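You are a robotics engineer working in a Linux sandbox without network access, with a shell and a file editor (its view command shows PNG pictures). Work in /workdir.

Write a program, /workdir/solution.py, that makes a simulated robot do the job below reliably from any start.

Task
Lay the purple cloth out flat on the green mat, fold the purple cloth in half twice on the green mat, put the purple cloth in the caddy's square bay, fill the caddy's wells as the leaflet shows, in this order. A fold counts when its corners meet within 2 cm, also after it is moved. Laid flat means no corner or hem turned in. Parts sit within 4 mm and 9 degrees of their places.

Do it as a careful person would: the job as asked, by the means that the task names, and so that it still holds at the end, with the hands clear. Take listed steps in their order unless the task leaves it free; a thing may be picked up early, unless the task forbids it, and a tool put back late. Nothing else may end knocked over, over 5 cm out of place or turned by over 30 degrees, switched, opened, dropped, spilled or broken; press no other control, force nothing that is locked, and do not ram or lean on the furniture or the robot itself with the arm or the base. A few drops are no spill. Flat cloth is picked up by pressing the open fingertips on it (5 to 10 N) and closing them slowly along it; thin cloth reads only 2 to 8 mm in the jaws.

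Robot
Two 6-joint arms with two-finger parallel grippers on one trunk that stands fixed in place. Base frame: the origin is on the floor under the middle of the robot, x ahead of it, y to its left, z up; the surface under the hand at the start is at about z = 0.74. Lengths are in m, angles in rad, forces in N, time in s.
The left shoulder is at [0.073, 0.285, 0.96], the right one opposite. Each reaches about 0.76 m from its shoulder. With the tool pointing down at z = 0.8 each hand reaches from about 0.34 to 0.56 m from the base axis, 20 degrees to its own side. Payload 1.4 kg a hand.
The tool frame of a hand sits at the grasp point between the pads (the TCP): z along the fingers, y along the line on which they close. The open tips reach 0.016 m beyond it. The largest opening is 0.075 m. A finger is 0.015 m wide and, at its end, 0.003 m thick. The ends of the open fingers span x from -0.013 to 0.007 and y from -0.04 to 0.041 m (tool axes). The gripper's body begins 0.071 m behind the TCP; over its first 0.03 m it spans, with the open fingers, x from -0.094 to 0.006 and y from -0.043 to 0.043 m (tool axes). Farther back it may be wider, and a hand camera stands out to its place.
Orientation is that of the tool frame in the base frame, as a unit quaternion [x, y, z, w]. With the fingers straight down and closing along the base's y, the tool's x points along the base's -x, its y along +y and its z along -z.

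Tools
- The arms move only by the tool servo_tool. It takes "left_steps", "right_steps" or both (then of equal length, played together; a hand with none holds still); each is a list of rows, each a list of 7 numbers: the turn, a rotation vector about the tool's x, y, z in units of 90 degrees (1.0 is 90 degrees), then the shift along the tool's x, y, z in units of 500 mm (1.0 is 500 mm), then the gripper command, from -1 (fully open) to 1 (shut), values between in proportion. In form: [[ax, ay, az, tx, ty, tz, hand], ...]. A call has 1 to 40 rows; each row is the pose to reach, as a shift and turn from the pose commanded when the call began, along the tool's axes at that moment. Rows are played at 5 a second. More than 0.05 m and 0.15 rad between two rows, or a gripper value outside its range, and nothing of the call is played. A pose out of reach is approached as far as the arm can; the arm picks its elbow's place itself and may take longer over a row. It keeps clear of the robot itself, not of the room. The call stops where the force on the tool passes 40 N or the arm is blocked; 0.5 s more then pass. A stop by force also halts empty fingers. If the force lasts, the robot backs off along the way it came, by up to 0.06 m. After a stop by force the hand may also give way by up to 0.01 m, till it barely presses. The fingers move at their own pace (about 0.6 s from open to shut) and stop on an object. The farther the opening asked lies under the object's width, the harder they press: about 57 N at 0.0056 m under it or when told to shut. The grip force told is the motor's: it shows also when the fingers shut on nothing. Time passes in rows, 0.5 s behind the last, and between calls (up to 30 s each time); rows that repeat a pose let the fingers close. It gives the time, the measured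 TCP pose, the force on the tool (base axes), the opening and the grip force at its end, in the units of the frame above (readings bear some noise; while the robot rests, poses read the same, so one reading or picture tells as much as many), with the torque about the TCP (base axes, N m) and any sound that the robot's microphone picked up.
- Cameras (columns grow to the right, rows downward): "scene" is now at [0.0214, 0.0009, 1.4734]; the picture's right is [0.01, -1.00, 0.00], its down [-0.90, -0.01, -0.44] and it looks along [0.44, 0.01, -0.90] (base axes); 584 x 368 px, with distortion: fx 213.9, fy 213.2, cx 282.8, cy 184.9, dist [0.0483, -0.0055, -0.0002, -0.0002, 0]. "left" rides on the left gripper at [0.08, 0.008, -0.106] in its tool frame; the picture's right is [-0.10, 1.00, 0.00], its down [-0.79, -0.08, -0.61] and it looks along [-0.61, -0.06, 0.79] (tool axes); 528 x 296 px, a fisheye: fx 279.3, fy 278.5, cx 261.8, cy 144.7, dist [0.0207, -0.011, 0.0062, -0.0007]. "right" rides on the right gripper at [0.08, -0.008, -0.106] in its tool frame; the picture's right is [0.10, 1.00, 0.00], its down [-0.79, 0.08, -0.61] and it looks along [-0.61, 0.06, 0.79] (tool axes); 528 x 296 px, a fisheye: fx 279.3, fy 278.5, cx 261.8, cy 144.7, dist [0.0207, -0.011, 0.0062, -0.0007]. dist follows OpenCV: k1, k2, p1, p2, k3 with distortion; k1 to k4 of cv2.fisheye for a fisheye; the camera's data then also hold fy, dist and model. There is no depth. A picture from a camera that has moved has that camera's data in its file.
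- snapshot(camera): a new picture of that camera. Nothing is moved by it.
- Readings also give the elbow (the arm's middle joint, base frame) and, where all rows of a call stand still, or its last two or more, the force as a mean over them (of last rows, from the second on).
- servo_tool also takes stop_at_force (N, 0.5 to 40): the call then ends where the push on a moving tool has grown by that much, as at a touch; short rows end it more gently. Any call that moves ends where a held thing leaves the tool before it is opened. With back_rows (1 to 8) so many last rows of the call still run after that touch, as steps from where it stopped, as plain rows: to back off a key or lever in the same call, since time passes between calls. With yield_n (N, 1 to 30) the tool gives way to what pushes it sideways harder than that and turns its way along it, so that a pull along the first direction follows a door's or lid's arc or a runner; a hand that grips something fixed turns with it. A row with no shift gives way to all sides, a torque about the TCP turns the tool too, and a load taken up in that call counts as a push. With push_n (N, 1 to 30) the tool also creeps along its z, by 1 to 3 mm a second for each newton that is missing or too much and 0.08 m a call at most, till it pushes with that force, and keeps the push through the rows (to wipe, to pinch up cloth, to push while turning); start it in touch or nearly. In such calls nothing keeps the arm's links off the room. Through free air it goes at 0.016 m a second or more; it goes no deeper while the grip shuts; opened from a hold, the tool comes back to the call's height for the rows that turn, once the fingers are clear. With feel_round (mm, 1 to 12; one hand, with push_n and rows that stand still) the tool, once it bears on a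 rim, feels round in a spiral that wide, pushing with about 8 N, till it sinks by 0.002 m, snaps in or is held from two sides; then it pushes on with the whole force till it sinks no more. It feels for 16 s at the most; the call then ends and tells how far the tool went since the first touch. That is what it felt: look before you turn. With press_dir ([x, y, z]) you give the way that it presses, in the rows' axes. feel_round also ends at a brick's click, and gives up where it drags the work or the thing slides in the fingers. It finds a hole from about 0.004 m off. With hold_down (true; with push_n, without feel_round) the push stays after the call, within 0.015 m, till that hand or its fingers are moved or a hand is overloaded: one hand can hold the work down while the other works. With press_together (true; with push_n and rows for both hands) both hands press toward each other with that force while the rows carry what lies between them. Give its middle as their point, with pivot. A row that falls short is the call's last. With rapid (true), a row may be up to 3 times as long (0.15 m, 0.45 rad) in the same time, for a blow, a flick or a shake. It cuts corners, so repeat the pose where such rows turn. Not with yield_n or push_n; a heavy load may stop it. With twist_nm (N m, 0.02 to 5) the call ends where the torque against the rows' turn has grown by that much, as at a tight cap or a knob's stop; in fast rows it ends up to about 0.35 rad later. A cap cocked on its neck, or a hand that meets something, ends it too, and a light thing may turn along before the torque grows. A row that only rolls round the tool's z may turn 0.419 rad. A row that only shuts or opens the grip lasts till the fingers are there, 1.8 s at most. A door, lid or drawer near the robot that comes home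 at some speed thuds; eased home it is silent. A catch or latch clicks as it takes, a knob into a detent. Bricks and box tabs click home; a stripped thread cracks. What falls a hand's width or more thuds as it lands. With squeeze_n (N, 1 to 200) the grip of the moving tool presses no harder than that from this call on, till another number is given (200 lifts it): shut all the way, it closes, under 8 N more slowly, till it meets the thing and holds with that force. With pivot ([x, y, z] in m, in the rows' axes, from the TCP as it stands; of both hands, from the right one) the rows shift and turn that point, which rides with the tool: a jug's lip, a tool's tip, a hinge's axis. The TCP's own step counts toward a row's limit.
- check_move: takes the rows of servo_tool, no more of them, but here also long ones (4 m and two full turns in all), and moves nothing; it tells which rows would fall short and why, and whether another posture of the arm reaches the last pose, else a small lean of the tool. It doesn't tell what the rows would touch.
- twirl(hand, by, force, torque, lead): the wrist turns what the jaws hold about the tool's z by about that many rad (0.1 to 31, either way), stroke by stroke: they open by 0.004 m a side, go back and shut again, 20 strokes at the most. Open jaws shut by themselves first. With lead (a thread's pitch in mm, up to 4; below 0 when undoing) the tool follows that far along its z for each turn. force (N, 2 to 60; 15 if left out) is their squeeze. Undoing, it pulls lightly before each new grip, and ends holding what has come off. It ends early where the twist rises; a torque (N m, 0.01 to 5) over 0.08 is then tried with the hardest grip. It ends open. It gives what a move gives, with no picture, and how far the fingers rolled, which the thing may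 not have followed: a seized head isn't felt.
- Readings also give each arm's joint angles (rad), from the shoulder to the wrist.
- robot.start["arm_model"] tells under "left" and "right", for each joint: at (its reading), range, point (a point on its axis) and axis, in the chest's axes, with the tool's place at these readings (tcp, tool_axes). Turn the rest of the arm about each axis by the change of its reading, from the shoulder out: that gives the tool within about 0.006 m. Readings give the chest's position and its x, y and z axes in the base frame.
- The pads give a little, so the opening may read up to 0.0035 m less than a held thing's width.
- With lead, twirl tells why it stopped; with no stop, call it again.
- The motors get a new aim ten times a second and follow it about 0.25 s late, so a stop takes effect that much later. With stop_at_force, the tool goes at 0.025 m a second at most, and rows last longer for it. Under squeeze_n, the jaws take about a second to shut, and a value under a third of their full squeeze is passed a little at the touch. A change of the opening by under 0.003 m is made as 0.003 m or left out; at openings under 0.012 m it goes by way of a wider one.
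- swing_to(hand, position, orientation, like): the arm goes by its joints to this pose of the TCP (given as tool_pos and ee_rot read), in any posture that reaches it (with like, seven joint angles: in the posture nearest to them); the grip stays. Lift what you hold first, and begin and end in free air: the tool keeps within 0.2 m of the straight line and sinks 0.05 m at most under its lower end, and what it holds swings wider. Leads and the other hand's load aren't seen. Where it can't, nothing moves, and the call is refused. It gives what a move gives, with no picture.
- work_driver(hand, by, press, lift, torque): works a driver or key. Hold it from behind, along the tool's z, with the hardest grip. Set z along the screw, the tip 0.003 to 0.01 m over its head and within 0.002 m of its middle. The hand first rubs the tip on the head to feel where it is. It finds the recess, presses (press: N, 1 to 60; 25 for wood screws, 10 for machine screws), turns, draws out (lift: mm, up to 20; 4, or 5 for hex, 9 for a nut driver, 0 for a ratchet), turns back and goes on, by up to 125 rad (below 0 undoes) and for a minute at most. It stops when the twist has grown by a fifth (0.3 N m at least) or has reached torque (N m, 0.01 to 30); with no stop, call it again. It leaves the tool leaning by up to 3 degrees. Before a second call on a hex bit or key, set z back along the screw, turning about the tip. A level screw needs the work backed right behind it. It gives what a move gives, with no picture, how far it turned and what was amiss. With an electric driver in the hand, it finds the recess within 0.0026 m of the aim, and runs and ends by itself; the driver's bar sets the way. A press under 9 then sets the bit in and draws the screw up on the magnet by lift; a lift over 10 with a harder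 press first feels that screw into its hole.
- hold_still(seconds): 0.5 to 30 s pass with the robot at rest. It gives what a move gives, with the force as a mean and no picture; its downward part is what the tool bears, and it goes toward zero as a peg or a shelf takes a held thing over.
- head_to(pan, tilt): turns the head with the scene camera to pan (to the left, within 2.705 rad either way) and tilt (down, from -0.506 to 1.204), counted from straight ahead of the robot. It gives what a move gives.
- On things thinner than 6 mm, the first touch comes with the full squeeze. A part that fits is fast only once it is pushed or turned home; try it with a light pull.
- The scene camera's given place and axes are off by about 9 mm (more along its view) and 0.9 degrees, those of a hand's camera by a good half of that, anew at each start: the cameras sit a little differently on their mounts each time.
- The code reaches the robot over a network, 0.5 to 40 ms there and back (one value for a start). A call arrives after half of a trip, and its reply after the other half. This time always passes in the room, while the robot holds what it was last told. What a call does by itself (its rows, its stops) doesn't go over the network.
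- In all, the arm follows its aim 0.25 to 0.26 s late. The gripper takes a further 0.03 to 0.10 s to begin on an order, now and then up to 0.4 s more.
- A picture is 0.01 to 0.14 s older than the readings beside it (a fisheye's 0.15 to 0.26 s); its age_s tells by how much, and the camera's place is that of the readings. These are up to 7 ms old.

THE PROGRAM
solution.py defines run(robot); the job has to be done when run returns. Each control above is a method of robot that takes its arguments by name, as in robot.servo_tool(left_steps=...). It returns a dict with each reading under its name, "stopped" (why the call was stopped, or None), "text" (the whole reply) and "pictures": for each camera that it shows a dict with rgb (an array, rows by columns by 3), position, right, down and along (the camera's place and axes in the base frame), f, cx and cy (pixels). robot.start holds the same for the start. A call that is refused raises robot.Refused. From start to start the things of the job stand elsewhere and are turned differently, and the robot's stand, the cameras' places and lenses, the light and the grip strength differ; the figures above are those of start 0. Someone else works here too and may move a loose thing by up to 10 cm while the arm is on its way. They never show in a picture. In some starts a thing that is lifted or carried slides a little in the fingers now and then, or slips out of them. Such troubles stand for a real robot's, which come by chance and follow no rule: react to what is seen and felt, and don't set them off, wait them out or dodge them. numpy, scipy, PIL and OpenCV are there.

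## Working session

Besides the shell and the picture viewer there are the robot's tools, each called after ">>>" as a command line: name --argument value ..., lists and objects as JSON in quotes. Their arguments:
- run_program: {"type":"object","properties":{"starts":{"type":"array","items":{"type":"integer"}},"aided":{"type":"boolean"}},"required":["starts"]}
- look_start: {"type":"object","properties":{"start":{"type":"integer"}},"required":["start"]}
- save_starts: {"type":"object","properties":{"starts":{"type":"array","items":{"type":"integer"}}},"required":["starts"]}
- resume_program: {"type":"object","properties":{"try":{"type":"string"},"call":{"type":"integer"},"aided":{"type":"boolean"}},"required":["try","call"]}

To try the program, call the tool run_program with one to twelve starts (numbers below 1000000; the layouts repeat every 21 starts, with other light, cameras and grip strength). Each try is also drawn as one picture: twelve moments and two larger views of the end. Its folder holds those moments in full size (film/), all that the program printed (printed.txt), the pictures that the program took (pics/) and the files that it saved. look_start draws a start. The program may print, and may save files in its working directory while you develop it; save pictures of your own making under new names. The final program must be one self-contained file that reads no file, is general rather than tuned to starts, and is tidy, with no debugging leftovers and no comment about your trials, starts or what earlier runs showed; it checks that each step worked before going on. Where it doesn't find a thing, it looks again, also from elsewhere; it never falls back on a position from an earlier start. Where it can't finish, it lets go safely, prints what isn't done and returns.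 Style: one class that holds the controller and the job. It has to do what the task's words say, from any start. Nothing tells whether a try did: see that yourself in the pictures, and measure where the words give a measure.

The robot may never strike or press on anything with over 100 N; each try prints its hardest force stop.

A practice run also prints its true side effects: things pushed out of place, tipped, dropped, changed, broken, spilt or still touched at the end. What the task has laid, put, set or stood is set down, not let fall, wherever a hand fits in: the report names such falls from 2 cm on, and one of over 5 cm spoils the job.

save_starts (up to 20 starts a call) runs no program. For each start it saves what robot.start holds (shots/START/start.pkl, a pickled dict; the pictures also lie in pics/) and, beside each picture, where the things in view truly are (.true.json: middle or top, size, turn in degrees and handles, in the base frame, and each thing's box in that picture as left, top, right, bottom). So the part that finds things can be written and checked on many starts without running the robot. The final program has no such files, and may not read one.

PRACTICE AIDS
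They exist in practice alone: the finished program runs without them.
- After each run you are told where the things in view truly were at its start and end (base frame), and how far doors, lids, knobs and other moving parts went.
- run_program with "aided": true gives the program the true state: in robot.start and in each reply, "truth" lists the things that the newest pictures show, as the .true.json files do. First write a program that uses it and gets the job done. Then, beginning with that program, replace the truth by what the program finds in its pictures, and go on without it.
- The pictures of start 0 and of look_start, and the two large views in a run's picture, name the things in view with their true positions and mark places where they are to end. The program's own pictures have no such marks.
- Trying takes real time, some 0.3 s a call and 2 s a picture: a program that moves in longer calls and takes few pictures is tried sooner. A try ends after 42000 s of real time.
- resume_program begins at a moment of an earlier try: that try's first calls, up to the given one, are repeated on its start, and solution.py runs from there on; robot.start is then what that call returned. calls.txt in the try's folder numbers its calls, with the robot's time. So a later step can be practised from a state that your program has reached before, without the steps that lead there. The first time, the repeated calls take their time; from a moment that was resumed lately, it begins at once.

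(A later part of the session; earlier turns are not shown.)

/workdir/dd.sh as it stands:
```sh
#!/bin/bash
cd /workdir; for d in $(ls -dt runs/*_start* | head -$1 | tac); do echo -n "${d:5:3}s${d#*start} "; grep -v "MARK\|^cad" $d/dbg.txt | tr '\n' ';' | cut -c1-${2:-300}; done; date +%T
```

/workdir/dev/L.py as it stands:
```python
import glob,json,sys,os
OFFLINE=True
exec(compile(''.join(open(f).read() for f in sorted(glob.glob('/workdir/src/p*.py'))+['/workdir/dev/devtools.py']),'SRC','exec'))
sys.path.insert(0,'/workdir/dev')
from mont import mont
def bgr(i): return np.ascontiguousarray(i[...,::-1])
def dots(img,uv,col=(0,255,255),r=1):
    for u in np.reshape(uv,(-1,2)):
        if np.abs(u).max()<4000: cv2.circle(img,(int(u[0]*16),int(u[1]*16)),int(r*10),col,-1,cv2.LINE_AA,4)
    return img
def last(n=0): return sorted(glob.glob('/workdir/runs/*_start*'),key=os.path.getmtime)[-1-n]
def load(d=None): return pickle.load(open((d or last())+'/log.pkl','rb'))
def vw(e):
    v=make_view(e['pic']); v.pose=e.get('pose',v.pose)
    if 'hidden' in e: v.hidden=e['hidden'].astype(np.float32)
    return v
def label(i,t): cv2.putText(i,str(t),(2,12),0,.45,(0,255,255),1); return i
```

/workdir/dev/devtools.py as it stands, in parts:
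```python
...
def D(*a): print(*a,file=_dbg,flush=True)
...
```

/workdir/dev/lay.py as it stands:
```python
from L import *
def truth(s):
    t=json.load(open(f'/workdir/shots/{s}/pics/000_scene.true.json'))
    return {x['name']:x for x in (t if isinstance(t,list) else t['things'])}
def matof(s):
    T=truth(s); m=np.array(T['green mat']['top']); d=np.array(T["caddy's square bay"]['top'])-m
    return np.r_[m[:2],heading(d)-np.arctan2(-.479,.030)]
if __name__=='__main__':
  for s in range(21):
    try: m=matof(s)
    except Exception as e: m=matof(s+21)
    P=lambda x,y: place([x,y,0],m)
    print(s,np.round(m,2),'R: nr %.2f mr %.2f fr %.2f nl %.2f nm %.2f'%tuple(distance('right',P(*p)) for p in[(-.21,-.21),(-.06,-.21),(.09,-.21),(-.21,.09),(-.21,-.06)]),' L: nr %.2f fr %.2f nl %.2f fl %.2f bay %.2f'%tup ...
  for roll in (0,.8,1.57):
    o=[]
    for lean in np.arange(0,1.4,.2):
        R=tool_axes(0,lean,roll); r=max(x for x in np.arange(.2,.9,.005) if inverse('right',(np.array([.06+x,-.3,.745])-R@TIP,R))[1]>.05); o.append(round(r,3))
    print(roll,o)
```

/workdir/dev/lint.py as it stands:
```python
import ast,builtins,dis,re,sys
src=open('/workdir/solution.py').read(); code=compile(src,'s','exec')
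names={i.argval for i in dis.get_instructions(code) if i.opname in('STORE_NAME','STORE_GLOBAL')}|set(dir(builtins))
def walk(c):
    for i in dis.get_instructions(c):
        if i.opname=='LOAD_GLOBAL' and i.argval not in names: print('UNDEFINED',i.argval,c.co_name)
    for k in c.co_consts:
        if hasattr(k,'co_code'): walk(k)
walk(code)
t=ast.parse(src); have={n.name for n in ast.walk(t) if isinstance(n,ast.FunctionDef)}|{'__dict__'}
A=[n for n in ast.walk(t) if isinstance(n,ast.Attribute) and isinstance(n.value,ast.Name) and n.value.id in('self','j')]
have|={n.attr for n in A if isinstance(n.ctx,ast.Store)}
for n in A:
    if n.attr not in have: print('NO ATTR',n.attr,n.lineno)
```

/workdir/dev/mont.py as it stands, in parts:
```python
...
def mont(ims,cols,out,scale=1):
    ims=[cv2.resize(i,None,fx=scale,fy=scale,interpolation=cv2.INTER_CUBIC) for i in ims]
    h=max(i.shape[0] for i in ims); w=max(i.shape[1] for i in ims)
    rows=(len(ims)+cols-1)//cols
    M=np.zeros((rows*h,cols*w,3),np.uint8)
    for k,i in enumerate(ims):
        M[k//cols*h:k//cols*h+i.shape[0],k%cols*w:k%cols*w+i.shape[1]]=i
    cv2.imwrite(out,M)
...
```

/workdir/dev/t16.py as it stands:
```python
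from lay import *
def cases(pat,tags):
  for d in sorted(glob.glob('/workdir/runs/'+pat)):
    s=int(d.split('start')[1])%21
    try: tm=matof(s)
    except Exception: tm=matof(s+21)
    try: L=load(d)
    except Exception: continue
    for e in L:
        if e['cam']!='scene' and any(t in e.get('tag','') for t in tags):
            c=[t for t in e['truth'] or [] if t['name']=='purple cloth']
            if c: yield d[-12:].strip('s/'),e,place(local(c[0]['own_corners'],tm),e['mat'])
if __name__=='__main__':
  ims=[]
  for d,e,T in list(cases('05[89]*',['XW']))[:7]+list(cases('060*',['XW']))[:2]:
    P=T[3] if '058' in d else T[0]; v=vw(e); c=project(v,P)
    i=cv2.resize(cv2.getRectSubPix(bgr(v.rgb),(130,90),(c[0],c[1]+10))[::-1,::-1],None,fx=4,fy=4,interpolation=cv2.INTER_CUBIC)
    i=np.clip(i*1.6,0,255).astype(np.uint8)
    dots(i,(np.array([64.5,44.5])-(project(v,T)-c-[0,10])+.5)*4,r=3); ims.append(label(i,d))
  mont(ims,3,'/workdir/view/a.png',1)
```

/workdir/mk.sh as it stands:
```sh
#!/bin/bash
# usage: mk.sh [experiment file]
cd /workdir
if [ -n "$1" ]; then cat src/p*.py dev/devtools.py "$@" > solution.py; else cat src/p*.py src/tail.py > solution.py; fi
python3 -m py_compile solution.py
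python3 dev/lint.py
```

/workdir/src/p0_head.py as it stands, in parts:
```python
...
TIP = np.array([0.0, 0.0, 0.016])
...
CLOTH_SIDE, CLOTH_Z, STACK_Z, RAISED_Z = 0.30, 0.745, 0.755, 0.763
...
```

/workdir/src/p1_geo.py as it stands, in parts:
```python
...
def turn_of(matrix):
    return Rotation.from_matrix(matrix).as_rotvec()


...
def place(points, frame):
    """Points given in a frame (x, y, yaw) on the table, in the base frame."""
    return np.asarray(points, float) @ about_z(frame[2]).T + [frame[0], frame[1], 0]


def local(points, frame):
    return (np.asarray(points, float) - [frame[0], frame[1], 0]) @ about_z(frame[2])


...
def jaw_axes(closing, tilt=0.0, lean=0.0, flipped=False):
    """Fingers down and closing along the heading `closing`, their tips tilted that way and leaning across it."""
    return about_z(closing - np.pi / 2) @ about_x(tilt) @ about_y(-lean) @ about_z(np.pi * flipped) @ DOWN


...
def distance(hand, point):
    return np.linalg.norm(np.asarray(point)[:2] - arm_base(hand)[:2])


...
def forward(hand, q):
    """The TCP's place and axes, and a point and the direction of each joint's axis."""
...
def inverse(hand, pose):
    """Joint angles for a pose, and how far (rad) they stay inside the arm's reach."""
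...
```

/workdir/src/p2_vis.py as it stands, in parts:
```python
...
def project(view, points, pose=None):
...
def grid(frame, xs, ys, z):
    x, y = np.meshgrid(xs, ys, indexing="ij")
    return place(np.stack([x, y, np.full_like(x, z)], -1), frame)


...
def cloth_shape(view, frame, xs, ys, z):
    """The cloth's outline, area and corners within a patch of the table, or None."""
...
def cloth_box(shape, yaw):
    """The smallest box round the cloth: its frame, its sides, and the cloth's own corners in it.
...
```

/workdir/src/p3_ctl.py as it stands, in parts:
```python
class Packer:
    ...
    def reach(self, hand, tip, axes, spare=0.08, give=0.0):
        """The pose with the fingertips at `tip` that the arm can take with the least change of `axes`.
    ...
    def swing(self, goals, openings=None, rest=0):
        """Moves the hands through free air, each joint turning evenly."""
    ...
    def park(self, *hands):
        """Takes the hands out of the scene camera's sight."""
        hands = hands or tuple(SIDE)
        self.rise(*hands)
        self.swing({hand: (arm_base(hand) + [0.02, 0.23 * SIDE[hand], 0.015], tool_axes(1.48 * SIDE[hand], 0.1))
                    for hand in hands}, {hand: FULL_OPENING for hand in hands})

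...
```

>>> resume_program --try "099_start56" --call 75 --aided true

```text
start 56: the program ran to its end; ended at 202 s after 43 calls; force stops 0; side effects: none; picture: runs/111_start56/film.png
truly, at the start (base frame, m): purple cloth middle [0.511, 0.047, 0.749], its own corners [[0.604, -0.008, 0.762], [0.332, 0.086, 0.766], [0.388, 0.079, 0.748], [0.678, 0.085, 0.743]], 43% lying open; green mat top [0.557, 0.338, 0.741], turned -89.0 degrees; caddy's square bay top [0.596, -0.14, 0.745], turned -89.0 degrees; wax tin middle [0.418, -0.08, 0.76], turned -17.0 degrees; chrome paste tin middle [0.442, -0.241, 0.76], turned 85.0 degrees; alloy polish bottle middle [0.447, -0.323, 0.782], turned -72.0 degrees; touch-up paint bottle middle [0.341, -0.212, 0.77], turned 87.0 degrees; visor spray bottle middle [0.353, -0.359, 0.785], turned 80.0 degrees; saddle soap bottle middle [0.401, -0.165, 0.78], turned -20.0 degrees; spoke brush middle [0.331, -0.023, 0.777], turned 53.0 degrees; caddy middle [0.597, -0.201, 0.755], turned -89.0 degrees
truly, at the end (base frame, m):
```

```bash
cd /workdir && ./dd.sh 1
```

```text
111s56 ;@2 open 0.99 s291;b l(-2 10 2)w5.0 r(-3 -5 17)w3.2;dn l(-1 9 -0)w5.0 r(-8 -7 15)w3.2;hem (1 -1);A5/6 B6/-5;@38 A-4/-1 B-16/-9;
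13:04:45
```

>>> resume_program --try "099_start59" --call 78 --aided true

```text
start 59: the program ran to its end; ended at 221 s after 43 calls; force stops 0; side effects: none; picture: runs/112_start59/film.png
truly, at the start (base frame, m): purple cloth middle [0.489, 0.094, 0.749], its own corners [[0.573, 0.027, 0.762], [0.317, 0.157, 0.766], [0.371, 0.142, 0.748], [0.659, 0.109, 0.743]], 43% lying open; green mat top [0.574, 0.376, 0.741], turned -97.0 degrees; caddy's square bay top [0.547, -0.103, 0.745], turned -97.0 degrees; wax tin middle [0.394, -0.046, 0.76], turned 115.0 degrees; chrome paste tin middle [0.305, -0.215, 0.76], turned 105.0 degrees; alloy polish bottle middle [0.362, -0.145, 0.782], turned 16.0 degrees; touch-up paint bottle middle [0.297, -0.124, 0.77], turned 53.0 degrees; visor spray bottle middle [0.376, -0.301, 0.785], turned -156.0 degrees; saddle soap bottle middle [0.306, -0.041, 0.78], turned -69.0 degrees; spoke brush middle [0.387, -0.24, 0.777], turned -69.0 degrees; caddy middle [0.54, -0.163, 0.755], turned -97.0 degrees
truly, at the end (base frame, m):
```

>>> resume_program --try "099_start72" --call 79 --aided true

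```text
start 72: the program ran to its end; ended at 186 s after 24 calls; force stops 0; side effects: pk cloth is still touched; picture: runs/113_start72/film.png
truly, at the start (base frame, m): purple cloth middle [0.444, 0.077, 0.749], its own corners [[0.552, 0.077, 0.762], [0.27, 0.02, 0.766], [0.322, 0.042, 0.748], [0.568, 0.195, 0.743]], 43% lying open; green mat top [0.335, 0.351, 0.741], turned -58.0 degrees; caddy's square bay top [0.612, -0.041, 0.745], turned -58.0 degrees; wax tin middle [0.456, -0.142, 0.76], turned 160.0 degrees; chrome paste tin middle [0.543, -0.28, 0.76], turned -63.0 degrees; alloy polish bottle middle [0.486, -0.214, 0.782], turned 154.0 degrees; touch-up paint bottle middle [0.546, -0.206, 0.77], turned -146.0 degrees; visor spray bottle middle [0.487, -0.337, 0.785], turned -43.0 degrees; saddle soap bottle middle [0.374, -0.101, 0.78], turned -163.0 degrees; spoke brush middle [0.415, -0.217, 0.777], turned 168.0 degrees
truly, at the end (base frame, m): purple cloth middle [0.055, -0.721, 1.041], its own corners [[0.067, -0.703, 1.201], [0.084, -0.636, 0.98], [0.106, -0.759, 0.848], [0.048, -0.64, 0.992]], 14% lying open
```

>>> resume_program --try "099_start66" --call 74 --aided true

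```text
start 66: the program ran to its end; ended at 206 s after 44 calls; force stops 0; side effects: none; picture: runs/114_start66/film.png
truly, at the start (base frame, m): purple cloth middle [0.547, 0.027, 0.749], its own corners [[0.631, -0.041, 0.762], [0.375, 0.091, 0.766], [0.43, 0.075, 0.748], [0.718, 0.041, 0.743]], 43% lying open; green mat top [0.633, 0.309, 0.741], turned -97.0 degrees; caddy's square bay top [0.605, -0.17, 0.745], turned -97.0 degrees; wax tin middle [0.457, -0.186, 0.76], turned -97.0 degrees; chrome paste tin middle [0.376, -0.358, 0.76], turned -109.0 degrees; alloy polish bottle middle [0.419, -0.284, 0.782], turned -168.0 degrees; touch-up paint bottle middle [0.451, -0.083, 0.77], turned -45.0 degrees; visor spray bottle middle [0.367, -0.117, 0.785], turned 2.0 degrees; saddle soap bottle middle [0.354, -0.186, 0.78], turned 33.0 degrees; spoke brush middle [0.329, -0.271, 0.777], turned 82.0 degrees; caddy middle [0.598, -0.231, 0.755], turned -97.0 degrees
truly, at the end (base frame, m):
```

>>> resume_program --try "099_start62" --call 77 --aided true

```text
start 62: the program ran to its end; ended at 201 s after 42 calls; force stops 0; side effects: none; picture: runs/115_start62/film.png
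truly, at the start (base frame, m): purple cloth middle [0.516, -0.191, 0.749], its own corners [[0.617, -0.229, 0.762], [0.333, -0.183, 0.766], [0.389, -0.181, 0.748], [0.674, -0.124, 0.743]], 43% lying open; green mat top [0.511, 0.104, 0.741], turned -79.0 degrees; caddy's square bay top [0.631, -0.36, 0.745], turned -79.0 degrees; wax tin middle [0.493, -0.434, 0.76], turned -71.0 degrees; chrome paste tin middle [0.487, -0.528, 0.76], turned -114.0 degrees; alloy polish bottle middle [0.471, -0.35, 0.782], turned 72.0 degrees; touch-up paint bottle middle [0.429, -0.458, 0.77], turned 133.0 degrees; visor spray bottle middle [0.402, -0.535, 0.785], turned 51.0 degrees; saddle soap bottle middle [0.359, -0.311, 0.78], turned 93.0 degrees; spoke brush middle [0.479, -0.604, 0.777], turned 114.0 degrees; caddy middle [0.643, -0.42, 0.755], turned -79.0 degrees
truly, at the end (base frame, m):
```

>>> resume_program --try "099_start57" --call 78 --aided true

```text
start 57: the program ran to its end; ended at 207 s after 47 calls; force stops 0; side effects: none; picture: runs/116_start57/film.png
truly, at the start (base frame, m): purple cloth middle [0.52, 0.054, 0.749], its own corners [[0.604, -0.013, 0.762], [0.348, 0.118, 0.766], [0.402, 0.103, 0.748], [0.69, 0.069, 0.743]], 43% lying open; green mat top [0.606, 0.336, 0.741], turned -97.0 degrees; caddy's square bay top [0.577, -0.143, 0.745], turned -97.0 degrees; wax tin middle [0.334, -0.17, 0.76], turned -175.0 degrees; chrome paste tin middle [0.393, -0.343, 0.76], turned -31.0 degrees; alloy polish bottle middle [0.401, -0.262, 0.782], turned 119.0 degrees; touch-up paint bottle middle [0.326, -0.303, 0.77], turned -99.0 degrees; visor spray bottle middle [0.313, -0.243, 0.785], turned 140.0 degrees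; saddle soap bottle middle [0.358, -0.074, 0.78], turned 42.0 degrees; spoke brush middle [0.417, -0.145, 0.777], turned -44.0 degrees; caddy middle [0.57, -0.203, 0.755], turned -97.0 degrees
truly, at the end (base frame, m):
```

```bash
cd /workdir && ./dd.sh 5; cd dev; cat t50.py; python3 t50.py '11[1-6]*' XBdnl,XBdnr 4
```

```text
112s59 ;@2 open 0.97 s283;b l(-2 8 18)w3.2 r(-1 -8 18)w7.9;dn l(-9 5 16)w3.0 r(-9 -1 18)w2.9;hem (1 1);A5/0 B-1/-6;@38 A-10/1 B-7/-5;
113s72 ;@2 open 0.96 s284;!9  l:meet the robot's ;!10  l:meet the robot's ;!11  l:meet the robot's ;!12  l:meet the robot's ;b l(-37 25 -49)w0.0 r(-2 -2 2)w6.4;EXC Trouble('the cloth slipped out of the fingers') ['experiment:2070', 'fold_first:1507', 'carry_hem:1456', 'carry:1277'];
114s66 ;@2 open 0.99 s290;b l(-3 11 3)w5.5 r(-3 -13 19)w6.2;dn l(-1 8 -0)w5.5 r(-10 -9 19)w2.6;hem (-0 2);A0/-5 B8/-11;@39 A-9/-5 B-17/-12;
115s62 ;@2 open 1.0 s296;b l(-3 2 14)w2.4 r(-2 2 15)w4.2;dn l(-5 4 13)w2.4 r(-5 0 12)w4.2;hem (1 1);A3/11 B1/-2;@37 A-15/4 B1/-3;
116s57 ;@2 open 0.99 s287;b l(-3 10 2)w4.8 r(-13 -17 10)w6.6;dn l(-4 8 2)w4.5 r(-0 -13 8)w3.9;hem (-0 2);A10/-3 B3/-4;@42 A-12/-1 B-15/-5;
13:44:48
from t16 import *
ims=[]
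for d,e,T in cases(sys.argv[1],sys.argv[2].split(',')):
    i=np.clip(bgr(e['pic']['rgb'])[::-1,::-1]*1.4,0,255).astype(np.uint8); ims.append(label(np.ascontiguousarray(i[80:,130:410]),d[:3]+e['tag']))
mont(ims,int(sys.argv[3]),'/workdir/view/a.png',1)
```

View /workdir/view/a.png

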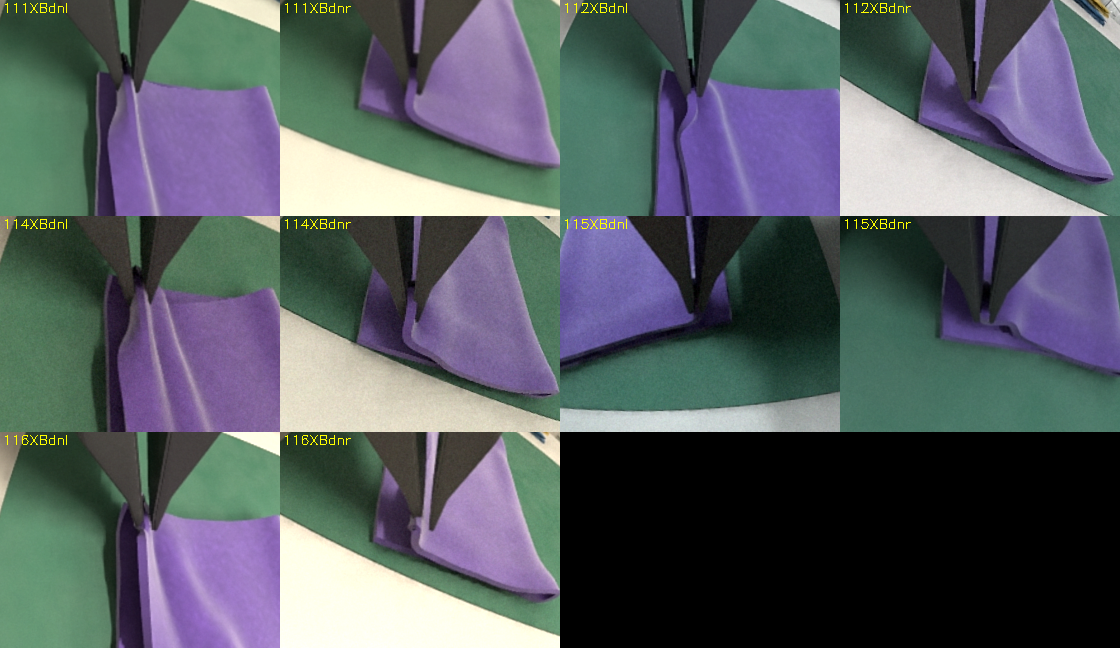

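```bash
cd /workdir && cat dev/devtools.py | cut -c1-220 | head -60; python3 - <<'EOF'
import pickle,numpy as np
L=pickle.load(open('runs/113_start72/log.pkl','rb'))
print(L[0].keys()); print([t for t in L[0]['truth'] if 'cloth' in t['name']])
EOF
sed -n 84,90p runs/113_start72/calls.txt | cut -c1-250; grep -n -A22 "def clearance" src/p3z_world.py | cut -d- -f2-
```

```text
# ======== development harness ========
import pickle, os, sys, time, traceback
np.set_printoptions(precision=4,suppress=True,linewidth=170)
_dbg=open('dbg.txt','w') if not globals().get('OFFLINE') else sys.stdout
def D(*a): print(*a,file=_dbg,flush=True)
class Spy:
    def __init__(s,robot): s.r=robot; s.start=robot.start; s.Refused=robot.Refused; s.n=0; s.pics=[]; s.lag=[]; s.truth={}; s.take(robot.start); s.job=None
    def take(s,r):
        for t in r.get('truth') or []: s.truth[t['name']]=t
    def __getattr__(s,k):
        def f(**a):
            r=getattr(s.r,k)(**a); s.n+=1; s.take(r)
            if k=='servo_tool': s.lag+=[np.r_[SIDE[h],len(a[h+'_steps']),s.job.command[h],np.delete(r[h+'_joint angles'],2),r[h+'_force'],r[h+'_tool_pos']] for h in SIDE if h+'_steps' in a and h not in s.job.adrift and n
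            if k=='snapshot': s.pics.append(dict(n=s.n,cam=a['camera'],pic=r['pictures'][a['camera']],reply={k:v for k,v in s.job.reply.items() if k!='pictures'},truth=r.get('truth')))
            elif r.get('stopped') or any('out of reach' in x for x in r): D('!%d'%s.n,(r.get('stopped') or '').split(';')[0][15:].replace(' (right hand):','r').replace(' (left hand):','l').replace('the ','')[:22],*[x[0]+
            return r
        return f
def state(j): return {k:({PARTS.index(p):f for p,f in v.items()} if k=='poses' else [PARTS.index(p) for p in v] if k=='seated' else v) for k,v in j.__dict__.items() if k not in('robot','reply','held','ruled_out','last_vi
def mark(j,tag):
    pickle.dump(state(j),open(f'state_{tag}.pkl','wb')); D('MARK',tag,j.robot.n,'t',round(j.reply['t']))
def restore(j,path):
    j.adrift=set(); j.__dict__.update(pickle.load(open(path,'rb')))
    j.poses={PARTS[i]:f for i,f in j.poses.items()}; j.poses.update({PARTS[i]:(f,np.eye(3)) for i,f in j.__dict__.pop('feet',{}).items()}); j.seated=[PARTS[i] for i in j.seated]
    if j.gaze is None: j.gaze=j.pan=heading(place([0,-.2,0],j.mat))
    if 'aim' in j.__dict__: j.command={h:inverse(h,p)[0] for h,p in j.__dict__.pop('aim').items()}
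def keep(j,view,tag=''):
    [e for e in j.robot.pics if e['pic']['rgb'] is view.rgb][0].update(pose=view.pose,tag=tag,hidden=view.hidden>0,tool=getattr(view,'tool',None),mat=j.mat,caddy=j.caddy); return view
def true_mat(j):
    T=j.robot.truth; m=np.array(T['green mat']['top']); d=np.array(T["caddy's square bay"]['top'])-m
    if not hasattr(j,'tm'): j.tm=np.r_[m[:2],heading(d)-np.arctan2(-.479,.030)]
    return j.tm
def mine(j,P): return place(local(P,true_mat(j)),j.mat)
def cloth(j,tag=''):
    keep(j,j.scene(),tag); c=j.robot.truth.get('purple cloth')
    if c: D(tag,'corners',np.round(local(c['own_corners'],true_mat(j))*1e3).astype(int).tolist(),'open',c['lies_open'],'top',c['top_z']); return mine(j,c['own_corners'])
def run(robot):
    spy=Spy(robot); j=Packer(spy); spy.job=j
    try: experiment(j)
    except Exception as e: D('EXC',repr(e),[f'{f.name}:{f.lineno}' for f in traceback.extract_tb(e.__traceback__) if f.name not in('g','run')])
    np.save('lag.npy',spy.lag); pickle.dump(spy.pics,open('log.pkl','wb')); mark(j,'end'); robot.head_to(pan=2.5,tilt=-.4)
    with suppress(Exception): j.rise(*SIDE); j.swing({h:(arm_base(h)+[0,.4*SIDE[h],.25],tool_axes(1.6*SIDE[h],1.3)) for h in SIDE})
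    [robot.snapshot(camera=c) for c in('scene','left','right')]
dict_keys(['n', 'cam', 'pic', 'reply', 'truth', 'pose', 'tag', 'hidden', 'tool', 'mat', 'caddy'])
[{'name': 'purple cloth', 'centre': [0.383, 0.339, 0.745], 'corners': [[0.187, 0.415, 0.745], [0.294, 0.152, 0.75], [0.567, 0.239, 0.744], [0.464, 0.522, 0.744]], 'top_z': 0.759, 'own_corners': [[0.294, 0.152, 0.75], [0.187, 0.415, 0.745], [0.464, 0.522, 0.744], [0.567, 0.239, 0.744]], 'lies_open': 0.96}]
84 163.4 s hold_still
85 163.5 s snapshot
86 164.6 s hold_still
87 164.6 s snapshot
88 166.0 s servo_tool
89 166.7 s servo_tool
90 167.5 s servo_tool
84:    def clearance(self, pose, opening, moved=()):
        """How far the fingers, and how far the rest of the hand, stay from the things on the table.

        `moved` gives the pose of a part that is between the fingers.
        """
        gaps, moved = [], dict(moved)
        for points, fingers in zip(hand_points(round(opening, 3)), (True, False)):
            points = pose[0] + points @ pose[1].T
            inside = local(points, self.caddy)
            top = [CADDY_HALF[0], BAY_MIDDLE[1] - BAY_HALF, BLOCK_Z] if fingers else [*CADDY_HALF, WALL_Z]
            gap = [gap_to_box(inside, [*-CADDY_HALF, 0], top), points[:, 2] - TABLE_Z + fingers,
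                   gap_to_box(inside - np.outer(inside[:, 2] - TABLE_Z, [0.35, 0, 0]), *LEAFLET_ROOM)]
            gap += [gap_to_part(points, part, pose) for part, pose in {**self.poses, **moved}.items() if not (fingers and part in moved)]
            gaps.append(np.min(gap))
        return gaps
```

```bash
cd /workdir && grep -l check_move dev/*.py; cat > dev/e49.py <<'EOF'
def rows(j,h,poses):
    p,R,_=forward(h,j.command[h]); return [np.r_[turn_of(R.T@A)/(np.pi/2),R.T@(t-A@TIP-p)/.5,0].tolist() for t,A in poses]
def experiment(j):
    j.park(); h='left'; first=True
    for fl in (0,1):
        j.swing({h:j.reach(h,np.array([.36,.4,.9]),jaw_axes(.4,0,0,fl))})
        for tilt,lean in ((0,0),(0.1,0),(.4,0),(-.3,0),(0.1,.4),(0.1,-.4)):
            out=[]
            for y in (0.1,.25,.33,.38,.42,.46,.5):
                xs=np.arange(.3,.1,-.005); A=jaw_axes(.4,tilt,lean,fl)
                r=j.robot.r.check_move(left_steps=rows(j,h,[(np.array([x,y,.742]),A) for x in xs]))
                if first: D(r['text'][:600]); first=False
                ok=[inverse(h,(np.array([x,y,.742])-A@TIP,A))[1]>0 for x in xs]
                out.append((y,r['text'],ok))
            pickle.dump(out,open(f'cm_{fl}_{tilt}_{lean}.pkl','wb'))
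EOF
./mk.sh dev/cl.py dev/pa.py dev/ca.py dev/e49.py
```

```text
dev/e26.py
dev/e31.py
dev/e8.py
```

>>> run_program --starts '[72]' --aided true

```text
start 72: the program ran to its end; ended at 25 s after 94 calls; force stops 0; side effects: none; picture: runs/117_start72/film.png
truly, at the start (base frame, m): purple cloth middle [0.444, 0.077, 0.749], its own corners [[0.552, 0.077, 0.762], [0.27, 0.02, 0.766], [0.322, 0.042, 0.748], [0.568, 0.195, 0.743]], 43% lying open; green mat top [0.335, 0.351, 0.741], turned -58.0 degrees; caddy's square bay top [0.612, -0.041, 0.745], turned -58.0 degrees; wax tin middle [0.456, -0.142, 0.76], turned 160.0 degrees; chrome paste tin middle [0.543, -0.28, 0.76], turned -63.0 degrees; alloy polish bottle middle [0.486, -0.214, 0.782], turned 154.0 degrees; touch-up paint bottle middle [0.546, -0.206, 0.77], turned -146.0 degrees; visor spray bottle middle [0.487, -0.337, 0.785], turned -43.0 degrees; saddle soap bottle middle [0.374, -0.101, 0.78], turned -163.0 degrees; spoke brush middle [0.415, -0.217, 0.777], turned 168.0 degrees
truly, at the end (base frame, m):
```

```bash
cd /workdir && ./dd.sh 1 900; python3 - <<'EOF'
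import pickle,glob
o=pickle.load(open(glob.glob('runs/117_start72/cm_1_0.1_0.pkl')[0],'rb'))
print(o[4][1][:900])
EOF
```

```text
117s72 left hand would fall short: row 17, 18, 19, 20, 21, 22, 23, 24, 25, 26, 27, 28, 29, 30, 31, 32, 33, 34, 35, 36, 37, 38, 39, 40 (row 17: the arm would meet the robot's body; short by 0.004 m and 0.0 rad; no clear posture reaches the last pose from here);
13:46:40
left hand would fall short: row 13, 14, 15, 16, 17, 18, 19, 20, 21, 22, 23, 24, 25, 26, 27, 28, 29, 30, 31, 32, 33, 34, 35, 36, 37, 38, 39, 40 (row 13: the arm would meet the robot's body; short by 0.006 m and 0.0 rad; no clear posture reaches the last pose from here)
```

```bash
cd /workdir && python3 - <<'EOF'
import pickle,glob,re
for f in sorted(glob.glob('runs/117_start72/cm_*')):
    o=pickle.load(open(f,'rb')); s=[]
    for y,t,ok in o:
        m=re.search(r'\(row (\d+): (.*?);',t); s.append('%3d%s'%(305-5*int(m[1]),'b' if 'body' in m[2] else '?') if m else '----')
    print(f.split('cm_')[1][:-4].ljust(12),*s)
EOF
grep -n -A3 "^def arm_base\|^def distance" src/p1_geo.py; cat dev/t51.py; cd dev; python3 t51.py
```

```text
0_-0.3_0     200b 195b 200b 200b 200b 190b 170b
0_0.1_-0.4   215b 215b 215b 215b 215b 215b 205b
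0_0.1_0.4    235b 235b 235b 235b 235b 240? 275?
0_0.1_0      225b 225b 225b 225b 225b 225b 205b
0_0.4_0      240b 240b 240b 235b 235b 235b 225b
0_0_0        220b 220b 220b 220b 220b 215b 200b
1_-0.3_0     300? 230b 230b 225b 205b ---- ----
1_0.1_-0.4   300? 300? 245b 245b 240b 225b 150b
1_0.1_0.4    300? 250b 250b 250b 240b ---- ----
1_0.1_0      300? 260b 260b 255b 240b 225b ----
1_0.4_0      300? 300? 270b 270b 260b 245b 190b
1_0_0        300? 250b 250b 250b 230b 215b ----
111:def arm_base(hand):
112-    return np.array([0.06, 0.3 * SIDE[hand], 0.96])
113-
114-
--
119:def distance(hand, point):
120-    return np.linalg.norm(np.asarray(point)[:2] - arm_base(hand)[:2])
121-
122-
from lay import *
j=Packer.__new__(Packer)
for s in range(21):
    try: j.mat=matof(s)
    except Exception: j.mat=matof(s+21)
    sh=j.best_place([.15,.15],j.sheet_strains); st=j.best_place([.085,.15],j.strip_strains)
    f=lambda q:'%3.0f %3.0f %.1f'%(*(1e3*local(at_height(q,0),j.mat)[:2]),q[2]-j.mat[2])
    print(s,'%.2f %.2f %.2f'%tuple(j.mat),'| sheet',f(sh),'td',j.touchdown(sh),'nearx %.2f %.2f'%tuple(place([[-.15,-.15,0],[-.15,.15,0]],sh)[:,0]),'| strip',f(st))
0 0.38 0.19 0.24 | sheet  33 -50 0.0 td [0.2 0. ] nearx 0.31 0.24 | strip  17  17 0.0
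1 0.44 0.09 0.11 | sheet  17  -0 0.0 td [0.215 0.   ] nearx 0.33 0.29 | strip -67  50 0.0
2 0.55 0.30 0.01 | sheet -50 -50 0.0 td [ 0.22 -0.06] nearx 0.35 0.35 | strip -83 -33 0.0
3 0.63 0.31 -0.12 | sheet -50 -50 0.0 td [ 0.2  -0.09] nearx 0.41 0.45 | strip -100 -50 0.0
4 0.60 0.34 -0.24 | sheet -50 -50 0.0 td [ 0.22 -0.03] nearx 0.36 0.43 | strip -83 -50 0.0
5 0.48 0.32 0.22 | sheet -33 -50 0.0 td [ 0.2  -0.09] nearx 0.35 0.28 | strip -83 -50 0.0
6 0.47 0.08 -0.04 | sheet   0   0 0.0 td [0.22 0.  ] nearx 0.31 0.32 | strip -83  50 0.0
7 0.44 0.38 0.23 | sheet -50 -50 0.0 td [ 0.22 -0.09] nearx 0.29 0.22 | strip -67 -50 0.0
8 0.49 0.39 -0.05 | sheet -50 -50 0.0 td [ 0.22 -0.03] nearx 0.28 0.30 | strip -83 -50 0.0
9 0.34 0.35 0.55 | sheet  33 -33 -0.1 td [ 0.16 -0.09] nearx 0.31 0.18 | strip  50 -33 -0.2
10 0.55 0.36 -0.05 | sheet -50 -50 0.0 td [ 0.22 -0.06] nearx 0.34 0.35 | strip -83 -50 0.0
11 0.55 0.09 0.11 | sheet -17  -0 0.0 td [0.22 0.  ] nearx 0.40 0.37 | strip -100  50 0.0
12 0.48 0.07 -0.02 | sheet   0   0 0.0 td [0.22 0.  ] nearx 0.33 0.33 | strip -83  50 0.0
13 0.50 0.06 0.13 | sheet   0   0 0.0 td [0.22 0.  ] nearx 0.37 0.33 | strip -83  50 0.0
14 0.56 0.34 0.02 | sheet -50 -50 0.0 td [ 0.21 -0.09] nearx 0.36 0.36 | strip -83 -50 0.0
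15 0.61 0.34 -0.12 | sheet -50 -50 0.0 td [ 0.215 -0.09 ] nearx 0.38 0.42 | strip -83 -50 0.0
16 0.51 0.11 0.12 | sheet   0   0 0.0 td [0.22 0.  ] nearx 0.38 0.34 | strip -83  50 0.0
17 0.57 0.38 -0.12 | sheet -50 -50 0.0 td [ 0.22 -0.09] nearx 0.35 0.39 | strip -83 -50 0.0
18 0.44 0.12 0.08 | sheet  17  -0 0.0 td [0.215 0.   ] nearx 0.32 0.29 | strip -67  50 0.0
19 0.35 0.33 0.61 | sheet  17 -17 -0.2 td [ 0.185 -0.09 ] nearx 0.30 0.18 | strip  33 -33 -0.2
20 0.51 0.10 0.19 | sheet   0   0 0.0 td [0.215 0.   ] nearx 0.39 0.34 | strip -83  50 0.0
```

```bash
cd /workdir/dev && sed -n 1,30p t16.py | cut -c1-240; grep -n -A32 "^def cloth_shape" ../src/p2_vis.py | cut -d- -f2-; grep -n "BAY_\|TOWED\|STACK_Z\|WALL_Z" ../src/p0_head.py; grep -n -A14 "^def towing_track" ../src/p1_geo.py | cut -d- -f2-
```

```text
from lay import *
def cases(pat,tags):
  for d in sorted(glob.glob('/workdir/runs/'+pat)):
    s=int(d.split('start')[1])%21
    try: tm=matof(s)
    except Exception: tm=matof(s+21)
    try: L=load(d)
    except Exception: continue
    for e in L:
        if e['cam']!='scene' and any(t in e.get('tag','') for t in tags):
            c=[t for t in e['truth'] or [] if t['name']=='purple cloth']
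            if c: yield d[-12:].strip('s/'),e,place(local(c[0]['own_corners'],tm),e['mat'])
if __name__=='__main__':
  ims=[]
  for d,e,T in list(cases('05[89]*',['XW']))[:7]+list(cases('060*',['XW']))[:2]:
    P=T[3] if '058' in d else T[0]; v=vw(e); c=project(v,P)
    i=cv2.resize(cv2.getRectSubPix(bgr(v.rgb),(130,90),(c[0],c[1]+10))[::-1,::-1],None,fx=4,fy=4,interpolation=cv2.INTER_CUBIC)
    i=np.clip(i*1.6,0,255).astype(np.uint8)
    dots(i,(np.array([64.5,44.5])-(project(v,T)-c-[0,10])+.5)*4,r=3); ims.append(label(i,d))
  mont(ims,3,'/workdir/view/a.png',1)
207:def cloth_shape(view, frame, xs, ys, z):
    """The cloth's outline, area and corners within a patch of the table, or None."""
    points, step = grid(frame, xs, ys, z), xs[1] - xs[0]
    pixels = project(view, points)
    hidden = sample(view.hidden, pixels, 1) > 0
    hidden[[0, -1]] = hidden[:, [0, -1]] = True
    mask = ((sample(view.purple, pixels) > 0.5) & ~hidden).astype(np.uint8)
    contours = cv2.findContours(mask, cv2.RETR_EXTERNAL, cv2.CHAIN_APPROX_NONE)[0]
    contour = max(contours, key=cv2.contourArea, default=None)
    if contour is None or cv2.contourArea(contour) * step ** 2 < 0.0004:
        return None
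    mask = cv2.drawContours(np.zeros(mask.shape, np.float32), [contour], -1, 1, -1)
    columns, rows = contour[:, 0].T
    disc = cv2.getStructuringElement(cv2.MORPH_ELLIPSE, (2 * round(0.016 / step) + 1,) * 2).astype(np.float32)
    share = cv2.filter2D(mask, -1, disc / disc.sum())[rows, columns]
    inside = cv2.filter2D(mask[..., None] * points, -1, disc / disc.sum())[rows, columns] / share[:, None]
    free = cv2.distanceTransform((~hidden).astype(np.uint8), cv2.DIST_L2, 3)[rows, columns] * step > 0.008
    edge, corners = points[rows, columns], []
    for i in np.argsort(share):
        near = np.linalg.norm(edge - edge[i], axis=1) < 0.022
        if share[i] > 0.49:
            break
        if free[i] and share[i] <= share[near].min():
            corners.append(Corner(edge[i], unit(at_height(edge[i] - inside[i], 0)), share[i], view.pose[0]))
        free &= ~near
    return SimpleNamespace(edge=edge, corners=corners, area=mask.sum() * step ** 2,
                           middle=points[mask > 0].mean(0), view=view)


def hem_shadow(view, a, b):
    """How clearly a step in brightness, as at a hem that lies on top, runs over the cloth from a to b."""
    share, across = np.linspace(0.1, 0.9, 30)[:, None], unit(np.cross(UP, b - a))
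    offsets = np.arange(-0.012, 0.013, 0.004)
46:BAY_MIDDLE, BAY_HALF, BAY_Z, WALL_Z = np.array([0.0, 0.061]), 0.0925, 0.745, 0.77
74:CLOTH_SIDE, CLOTH_Z, STACK_Z, RAISED_Z = 0.30, 0.745, 0.755, 0.763
87:TOWED_LENGTH = 0.1
66:def towing_track(start, trailing, end, oversteer):
    """Stations (x, y, heading of the tail) for towing the folded cloth down the y axis so that it arrives straight."""
    head, track = at_height(start, 0), []
    tail = head + TOWED_LENGTH * towards(trailing)
    for y in np.linspace(start[1], end[1], 16)[1:]:
        most = 0.8 * abs(head[1] - y)
        head = np.array([np.clip(end[0] - oversteer * (tail[0] - end[0]), head[0] - most, head[0] + most), y, 0])
        tail = head + TOWED_LENGTH * unit(tail - head)
        track.append((head[0], y, heading(tail - head)))
    return track


def tool_axes(facing, lean=0.0, roll=0.0):
    """Fingers down, rolled about the vertical, then leaning their tips towards `facing`."""
    return about_z(facing) @ about_y(-lean) @ about_z(roll) @ DOWN
```

```bash
cd /workdir/dev && cat > t54.py <<'EOF'
from lay import *
def scenes(pat):
  for d in sorted(glob.glob('/workdir/runs/'+pat)):
    for e in load(d):
        if e['cam']=='scene' and e.get('tag','').startswith('Xc'):
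            c=[t for t in e['truth'] or [] if t['name']=='purple cloth']
            if c: yield d.split('/')[-1],e,c[0]
if __name__=='__main__':
  for d,e,c in scenes(sys.argv[1]):
    if c['lies_open']<.85: continue
    v=vw(e); s=cloth_shape(v,e['mat'],np.arange(-0.36,0.36,0.002),np.arange(-0.72,0.4,0.002),CLOTH_Z)
    k=cloth_box(s,e['mat'][2])[2]; T=np.array(c['own_corners']); sd=lambda k:np.linalg.norm(k-np.roll(k,1,0),axis=1).min(); dg=lambda k:np.linalg.norm(k[:2]-k[2:],axis=1).min()/2**.5
    print(d[-2:],e['n'],c['lies_open'],int(1e3*c['top_z']),'T%.0f/%.0f S%.0f/%.0f a%.2f m%.0f'%(1e3*sd(T),1e3*dg(T),1e3*sd(k),1e3*dg(k),s.area/.09,1e3*np.abs(local(k,e['mat'])[:,:2]).max()),end=' | ')
EOF
python3 t54.py '099*'
```

```text
54 75 0.96 769 T280/292 S276/283 a0.92 m170 | 54 102 1.0 753 T286/292 S285/287 a0.95 m176 | 55 76 1.0 750 T289/294 S288/288 a0.96 m164 | 56 75 0.99 752 T291/290 S284/282 a0.95 m198 | 57 78 0.99 752 T287/289 S282/283 a0.94 m196 | 59 78 0.97 752 T283/285 S275/278 a0.94 m196 | 59 320 0.99 754 T289/290 S283/285 a0.97 m226 | 61 78 0.97 758 T283/280 S279/285 a0.94 m200 | 61 90 0.96 761 T284/284 S278/280 a0.92 m224 | 61 108 0.93 767 T278/275 S272/272 a0.89 m228 | 62 77 1.0 748 T296/295 S289/290 a0.97 m172 | 63 75 0.99 758 T285/295 S284/289 a0.95 m200 | 66 74 0.99 757 T290/287 S285/281 a0.95 m202 | 68 80 0.97 763 T259/269 S264/284 a0.95 m202 | 68 98 0.95 766 T265/288 S275/284 a0.91 m198 | 70 77 0.97 765 T263/270 S268/282 a0.94 m204 | 70 94 0.93 769 T268/282 S272/285 a0.90 m202 | 70 107 0.93 765 T277/285 S279/284 a0.90 m202 | 70 143 1.0 749 T293/297 S290/292 a0.98 m232 | 70 159 0.99 750 T286/290 S281/285 a0.95 m242 | 70 174 0.97 753 T279/291 S271/285 a0.94 m224 | 72 79 0.96 759 T284/288 S280/284 a0.93 m214 | 72 93 0.93 768 T273/283 S273/279 a0.89 m228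 | 72 107 0.9 770 T267/276 S264/272 a0.87 m244 | 
```

```bash
cd /workdir/dev && cat > t55.py <<'EOF'
from t54 import *
ims=[]; want=sys.argv[2].split(',')
for d,e,c in scenes(sys.argv[1]):
    k='%s@%d'%(d.split('start')[1],e['n'])
    if k in want or want==['all'] or e['tag'] in want:
        v=vw(e); st=np.arange(.26,-.26,-.002); p=project(v,grid(e['mat'],st,st,CLOTH_Z)).astype(np.float32)
        i=cv2.remap(bgr(v.rgb),p[...,0],p[...,1],cv2.INTER_CUBIC); ims.append(label(np.clip(i*1.3,0,255).astype(np.uint8),k))
mont(ims,int(sys.argv[3]),'/workdir/view/a.png',1)
EOF
python3 t55.py '099*' 68@80,68@98,70@77,70@94,72@79,72@93,61@78,61@108 4
```

```text
(no output)
```

View /workdir/view/a.png

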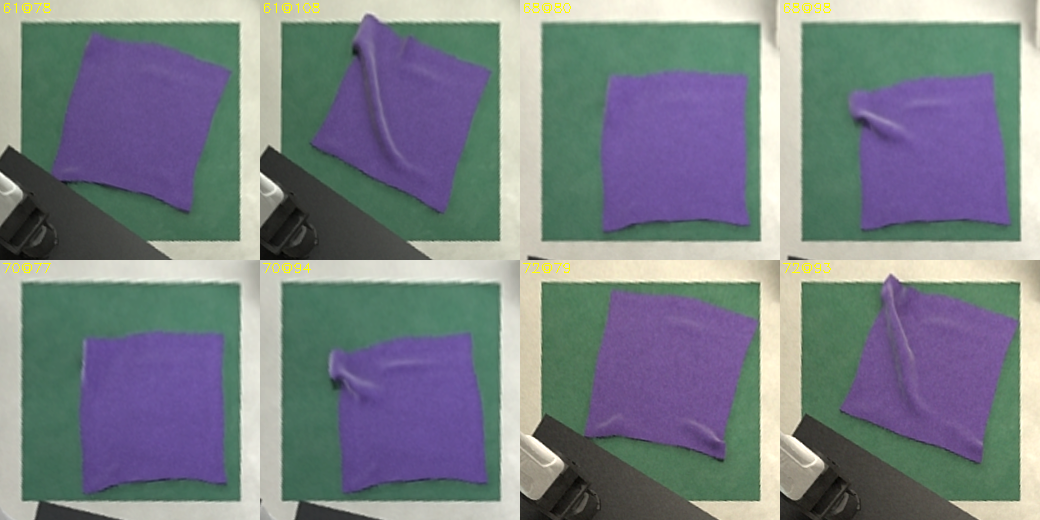

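```bash
cd /workdir/dev && cat > t56.py <<'EOF'
from lay import *
for s in (0,2,3,4,5,7,8,9,10,14,15,17,19):
    try: mat=matof(s)
    except Exception: mat=matof(s+21)
    o=[]
    for yaw in (0,-.1,-.2):
        h=.15*(np.cos(yaw)-np.sin(yaw)); m=.22-.014-h
        xs=[x for x in np.linspace(-m,m,21) if place([-.15,.15,0],np.r_[place([x,-m,0],mat)[:2],mat[2]+yaw])[0]>.185] or [m]
        f=np.r_[place([xs[0],-m,0],mat)[:2],mat[2]+yaw]
        r=[max([x for x in np.arange(0,.3,.005) if distance('right',place([x+.018,a-.138,0],f))<.775]) for a in (0,-.03,-.09)]
        o.append('%3.0f %3.0f %3.0f d%.0f x%.0f'%(*(1e3*np.array(r)),1e3*distance('right',place([-.15,-.15,0],f)),1e3*place([-.15,.15,0],f)[0]))
    print(s,' | '.join(o))
EOF
python3 t56.py
```

```text
0 295 295 295 d318 x186 | 295 295 295 d322 x188 | 295 295 295 d336 x199
2 205 220 250 d485 x341 | 210 230 265 d509 x370 | 220 245 285 d534 x399
3 150 170 210 d550 x440 | 150 180 225 d576 x473 | 160 190 245 d601 x505
4 200 230 280 d568 x426 | 210 245 295 d596 x462 | 225 265 295 d625 x497
5 190 205 225 d463 x261 | 195 210 240 d483 x284 | 205 220 255 d505 x308
7 185 200 230 d485 x220 | 190 210 245 d507 x242 | 200 220 260 d531 x265
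8 210 235 280 d545 x294 | 220 250 295 d573 x326 | 235 270 295 d601 x356
9 115 125 135 d503 x187 | 125 135 155 d506 x188 | 150 165 190 d503 x183
10 185 210 245 d535 x347 | 190 220 265 d562 x378 | 200 235 290 d588 x409
14 170 190 220 d520 x349 | 170 195 235 d545 x379 | 180 210 255 d569 x408
15 160 185 225 d556 x413 | 165 195 245 d582 x446 | 170 205 265 d609 x479
17 165 190 240 d572 x381 | 165 200 255 d600 x414 | 175 215 280 d627 x446
19 125 130 135 d485 x189 | 140 150 160 d481 x185 | 155 165 185 d482 x186
```

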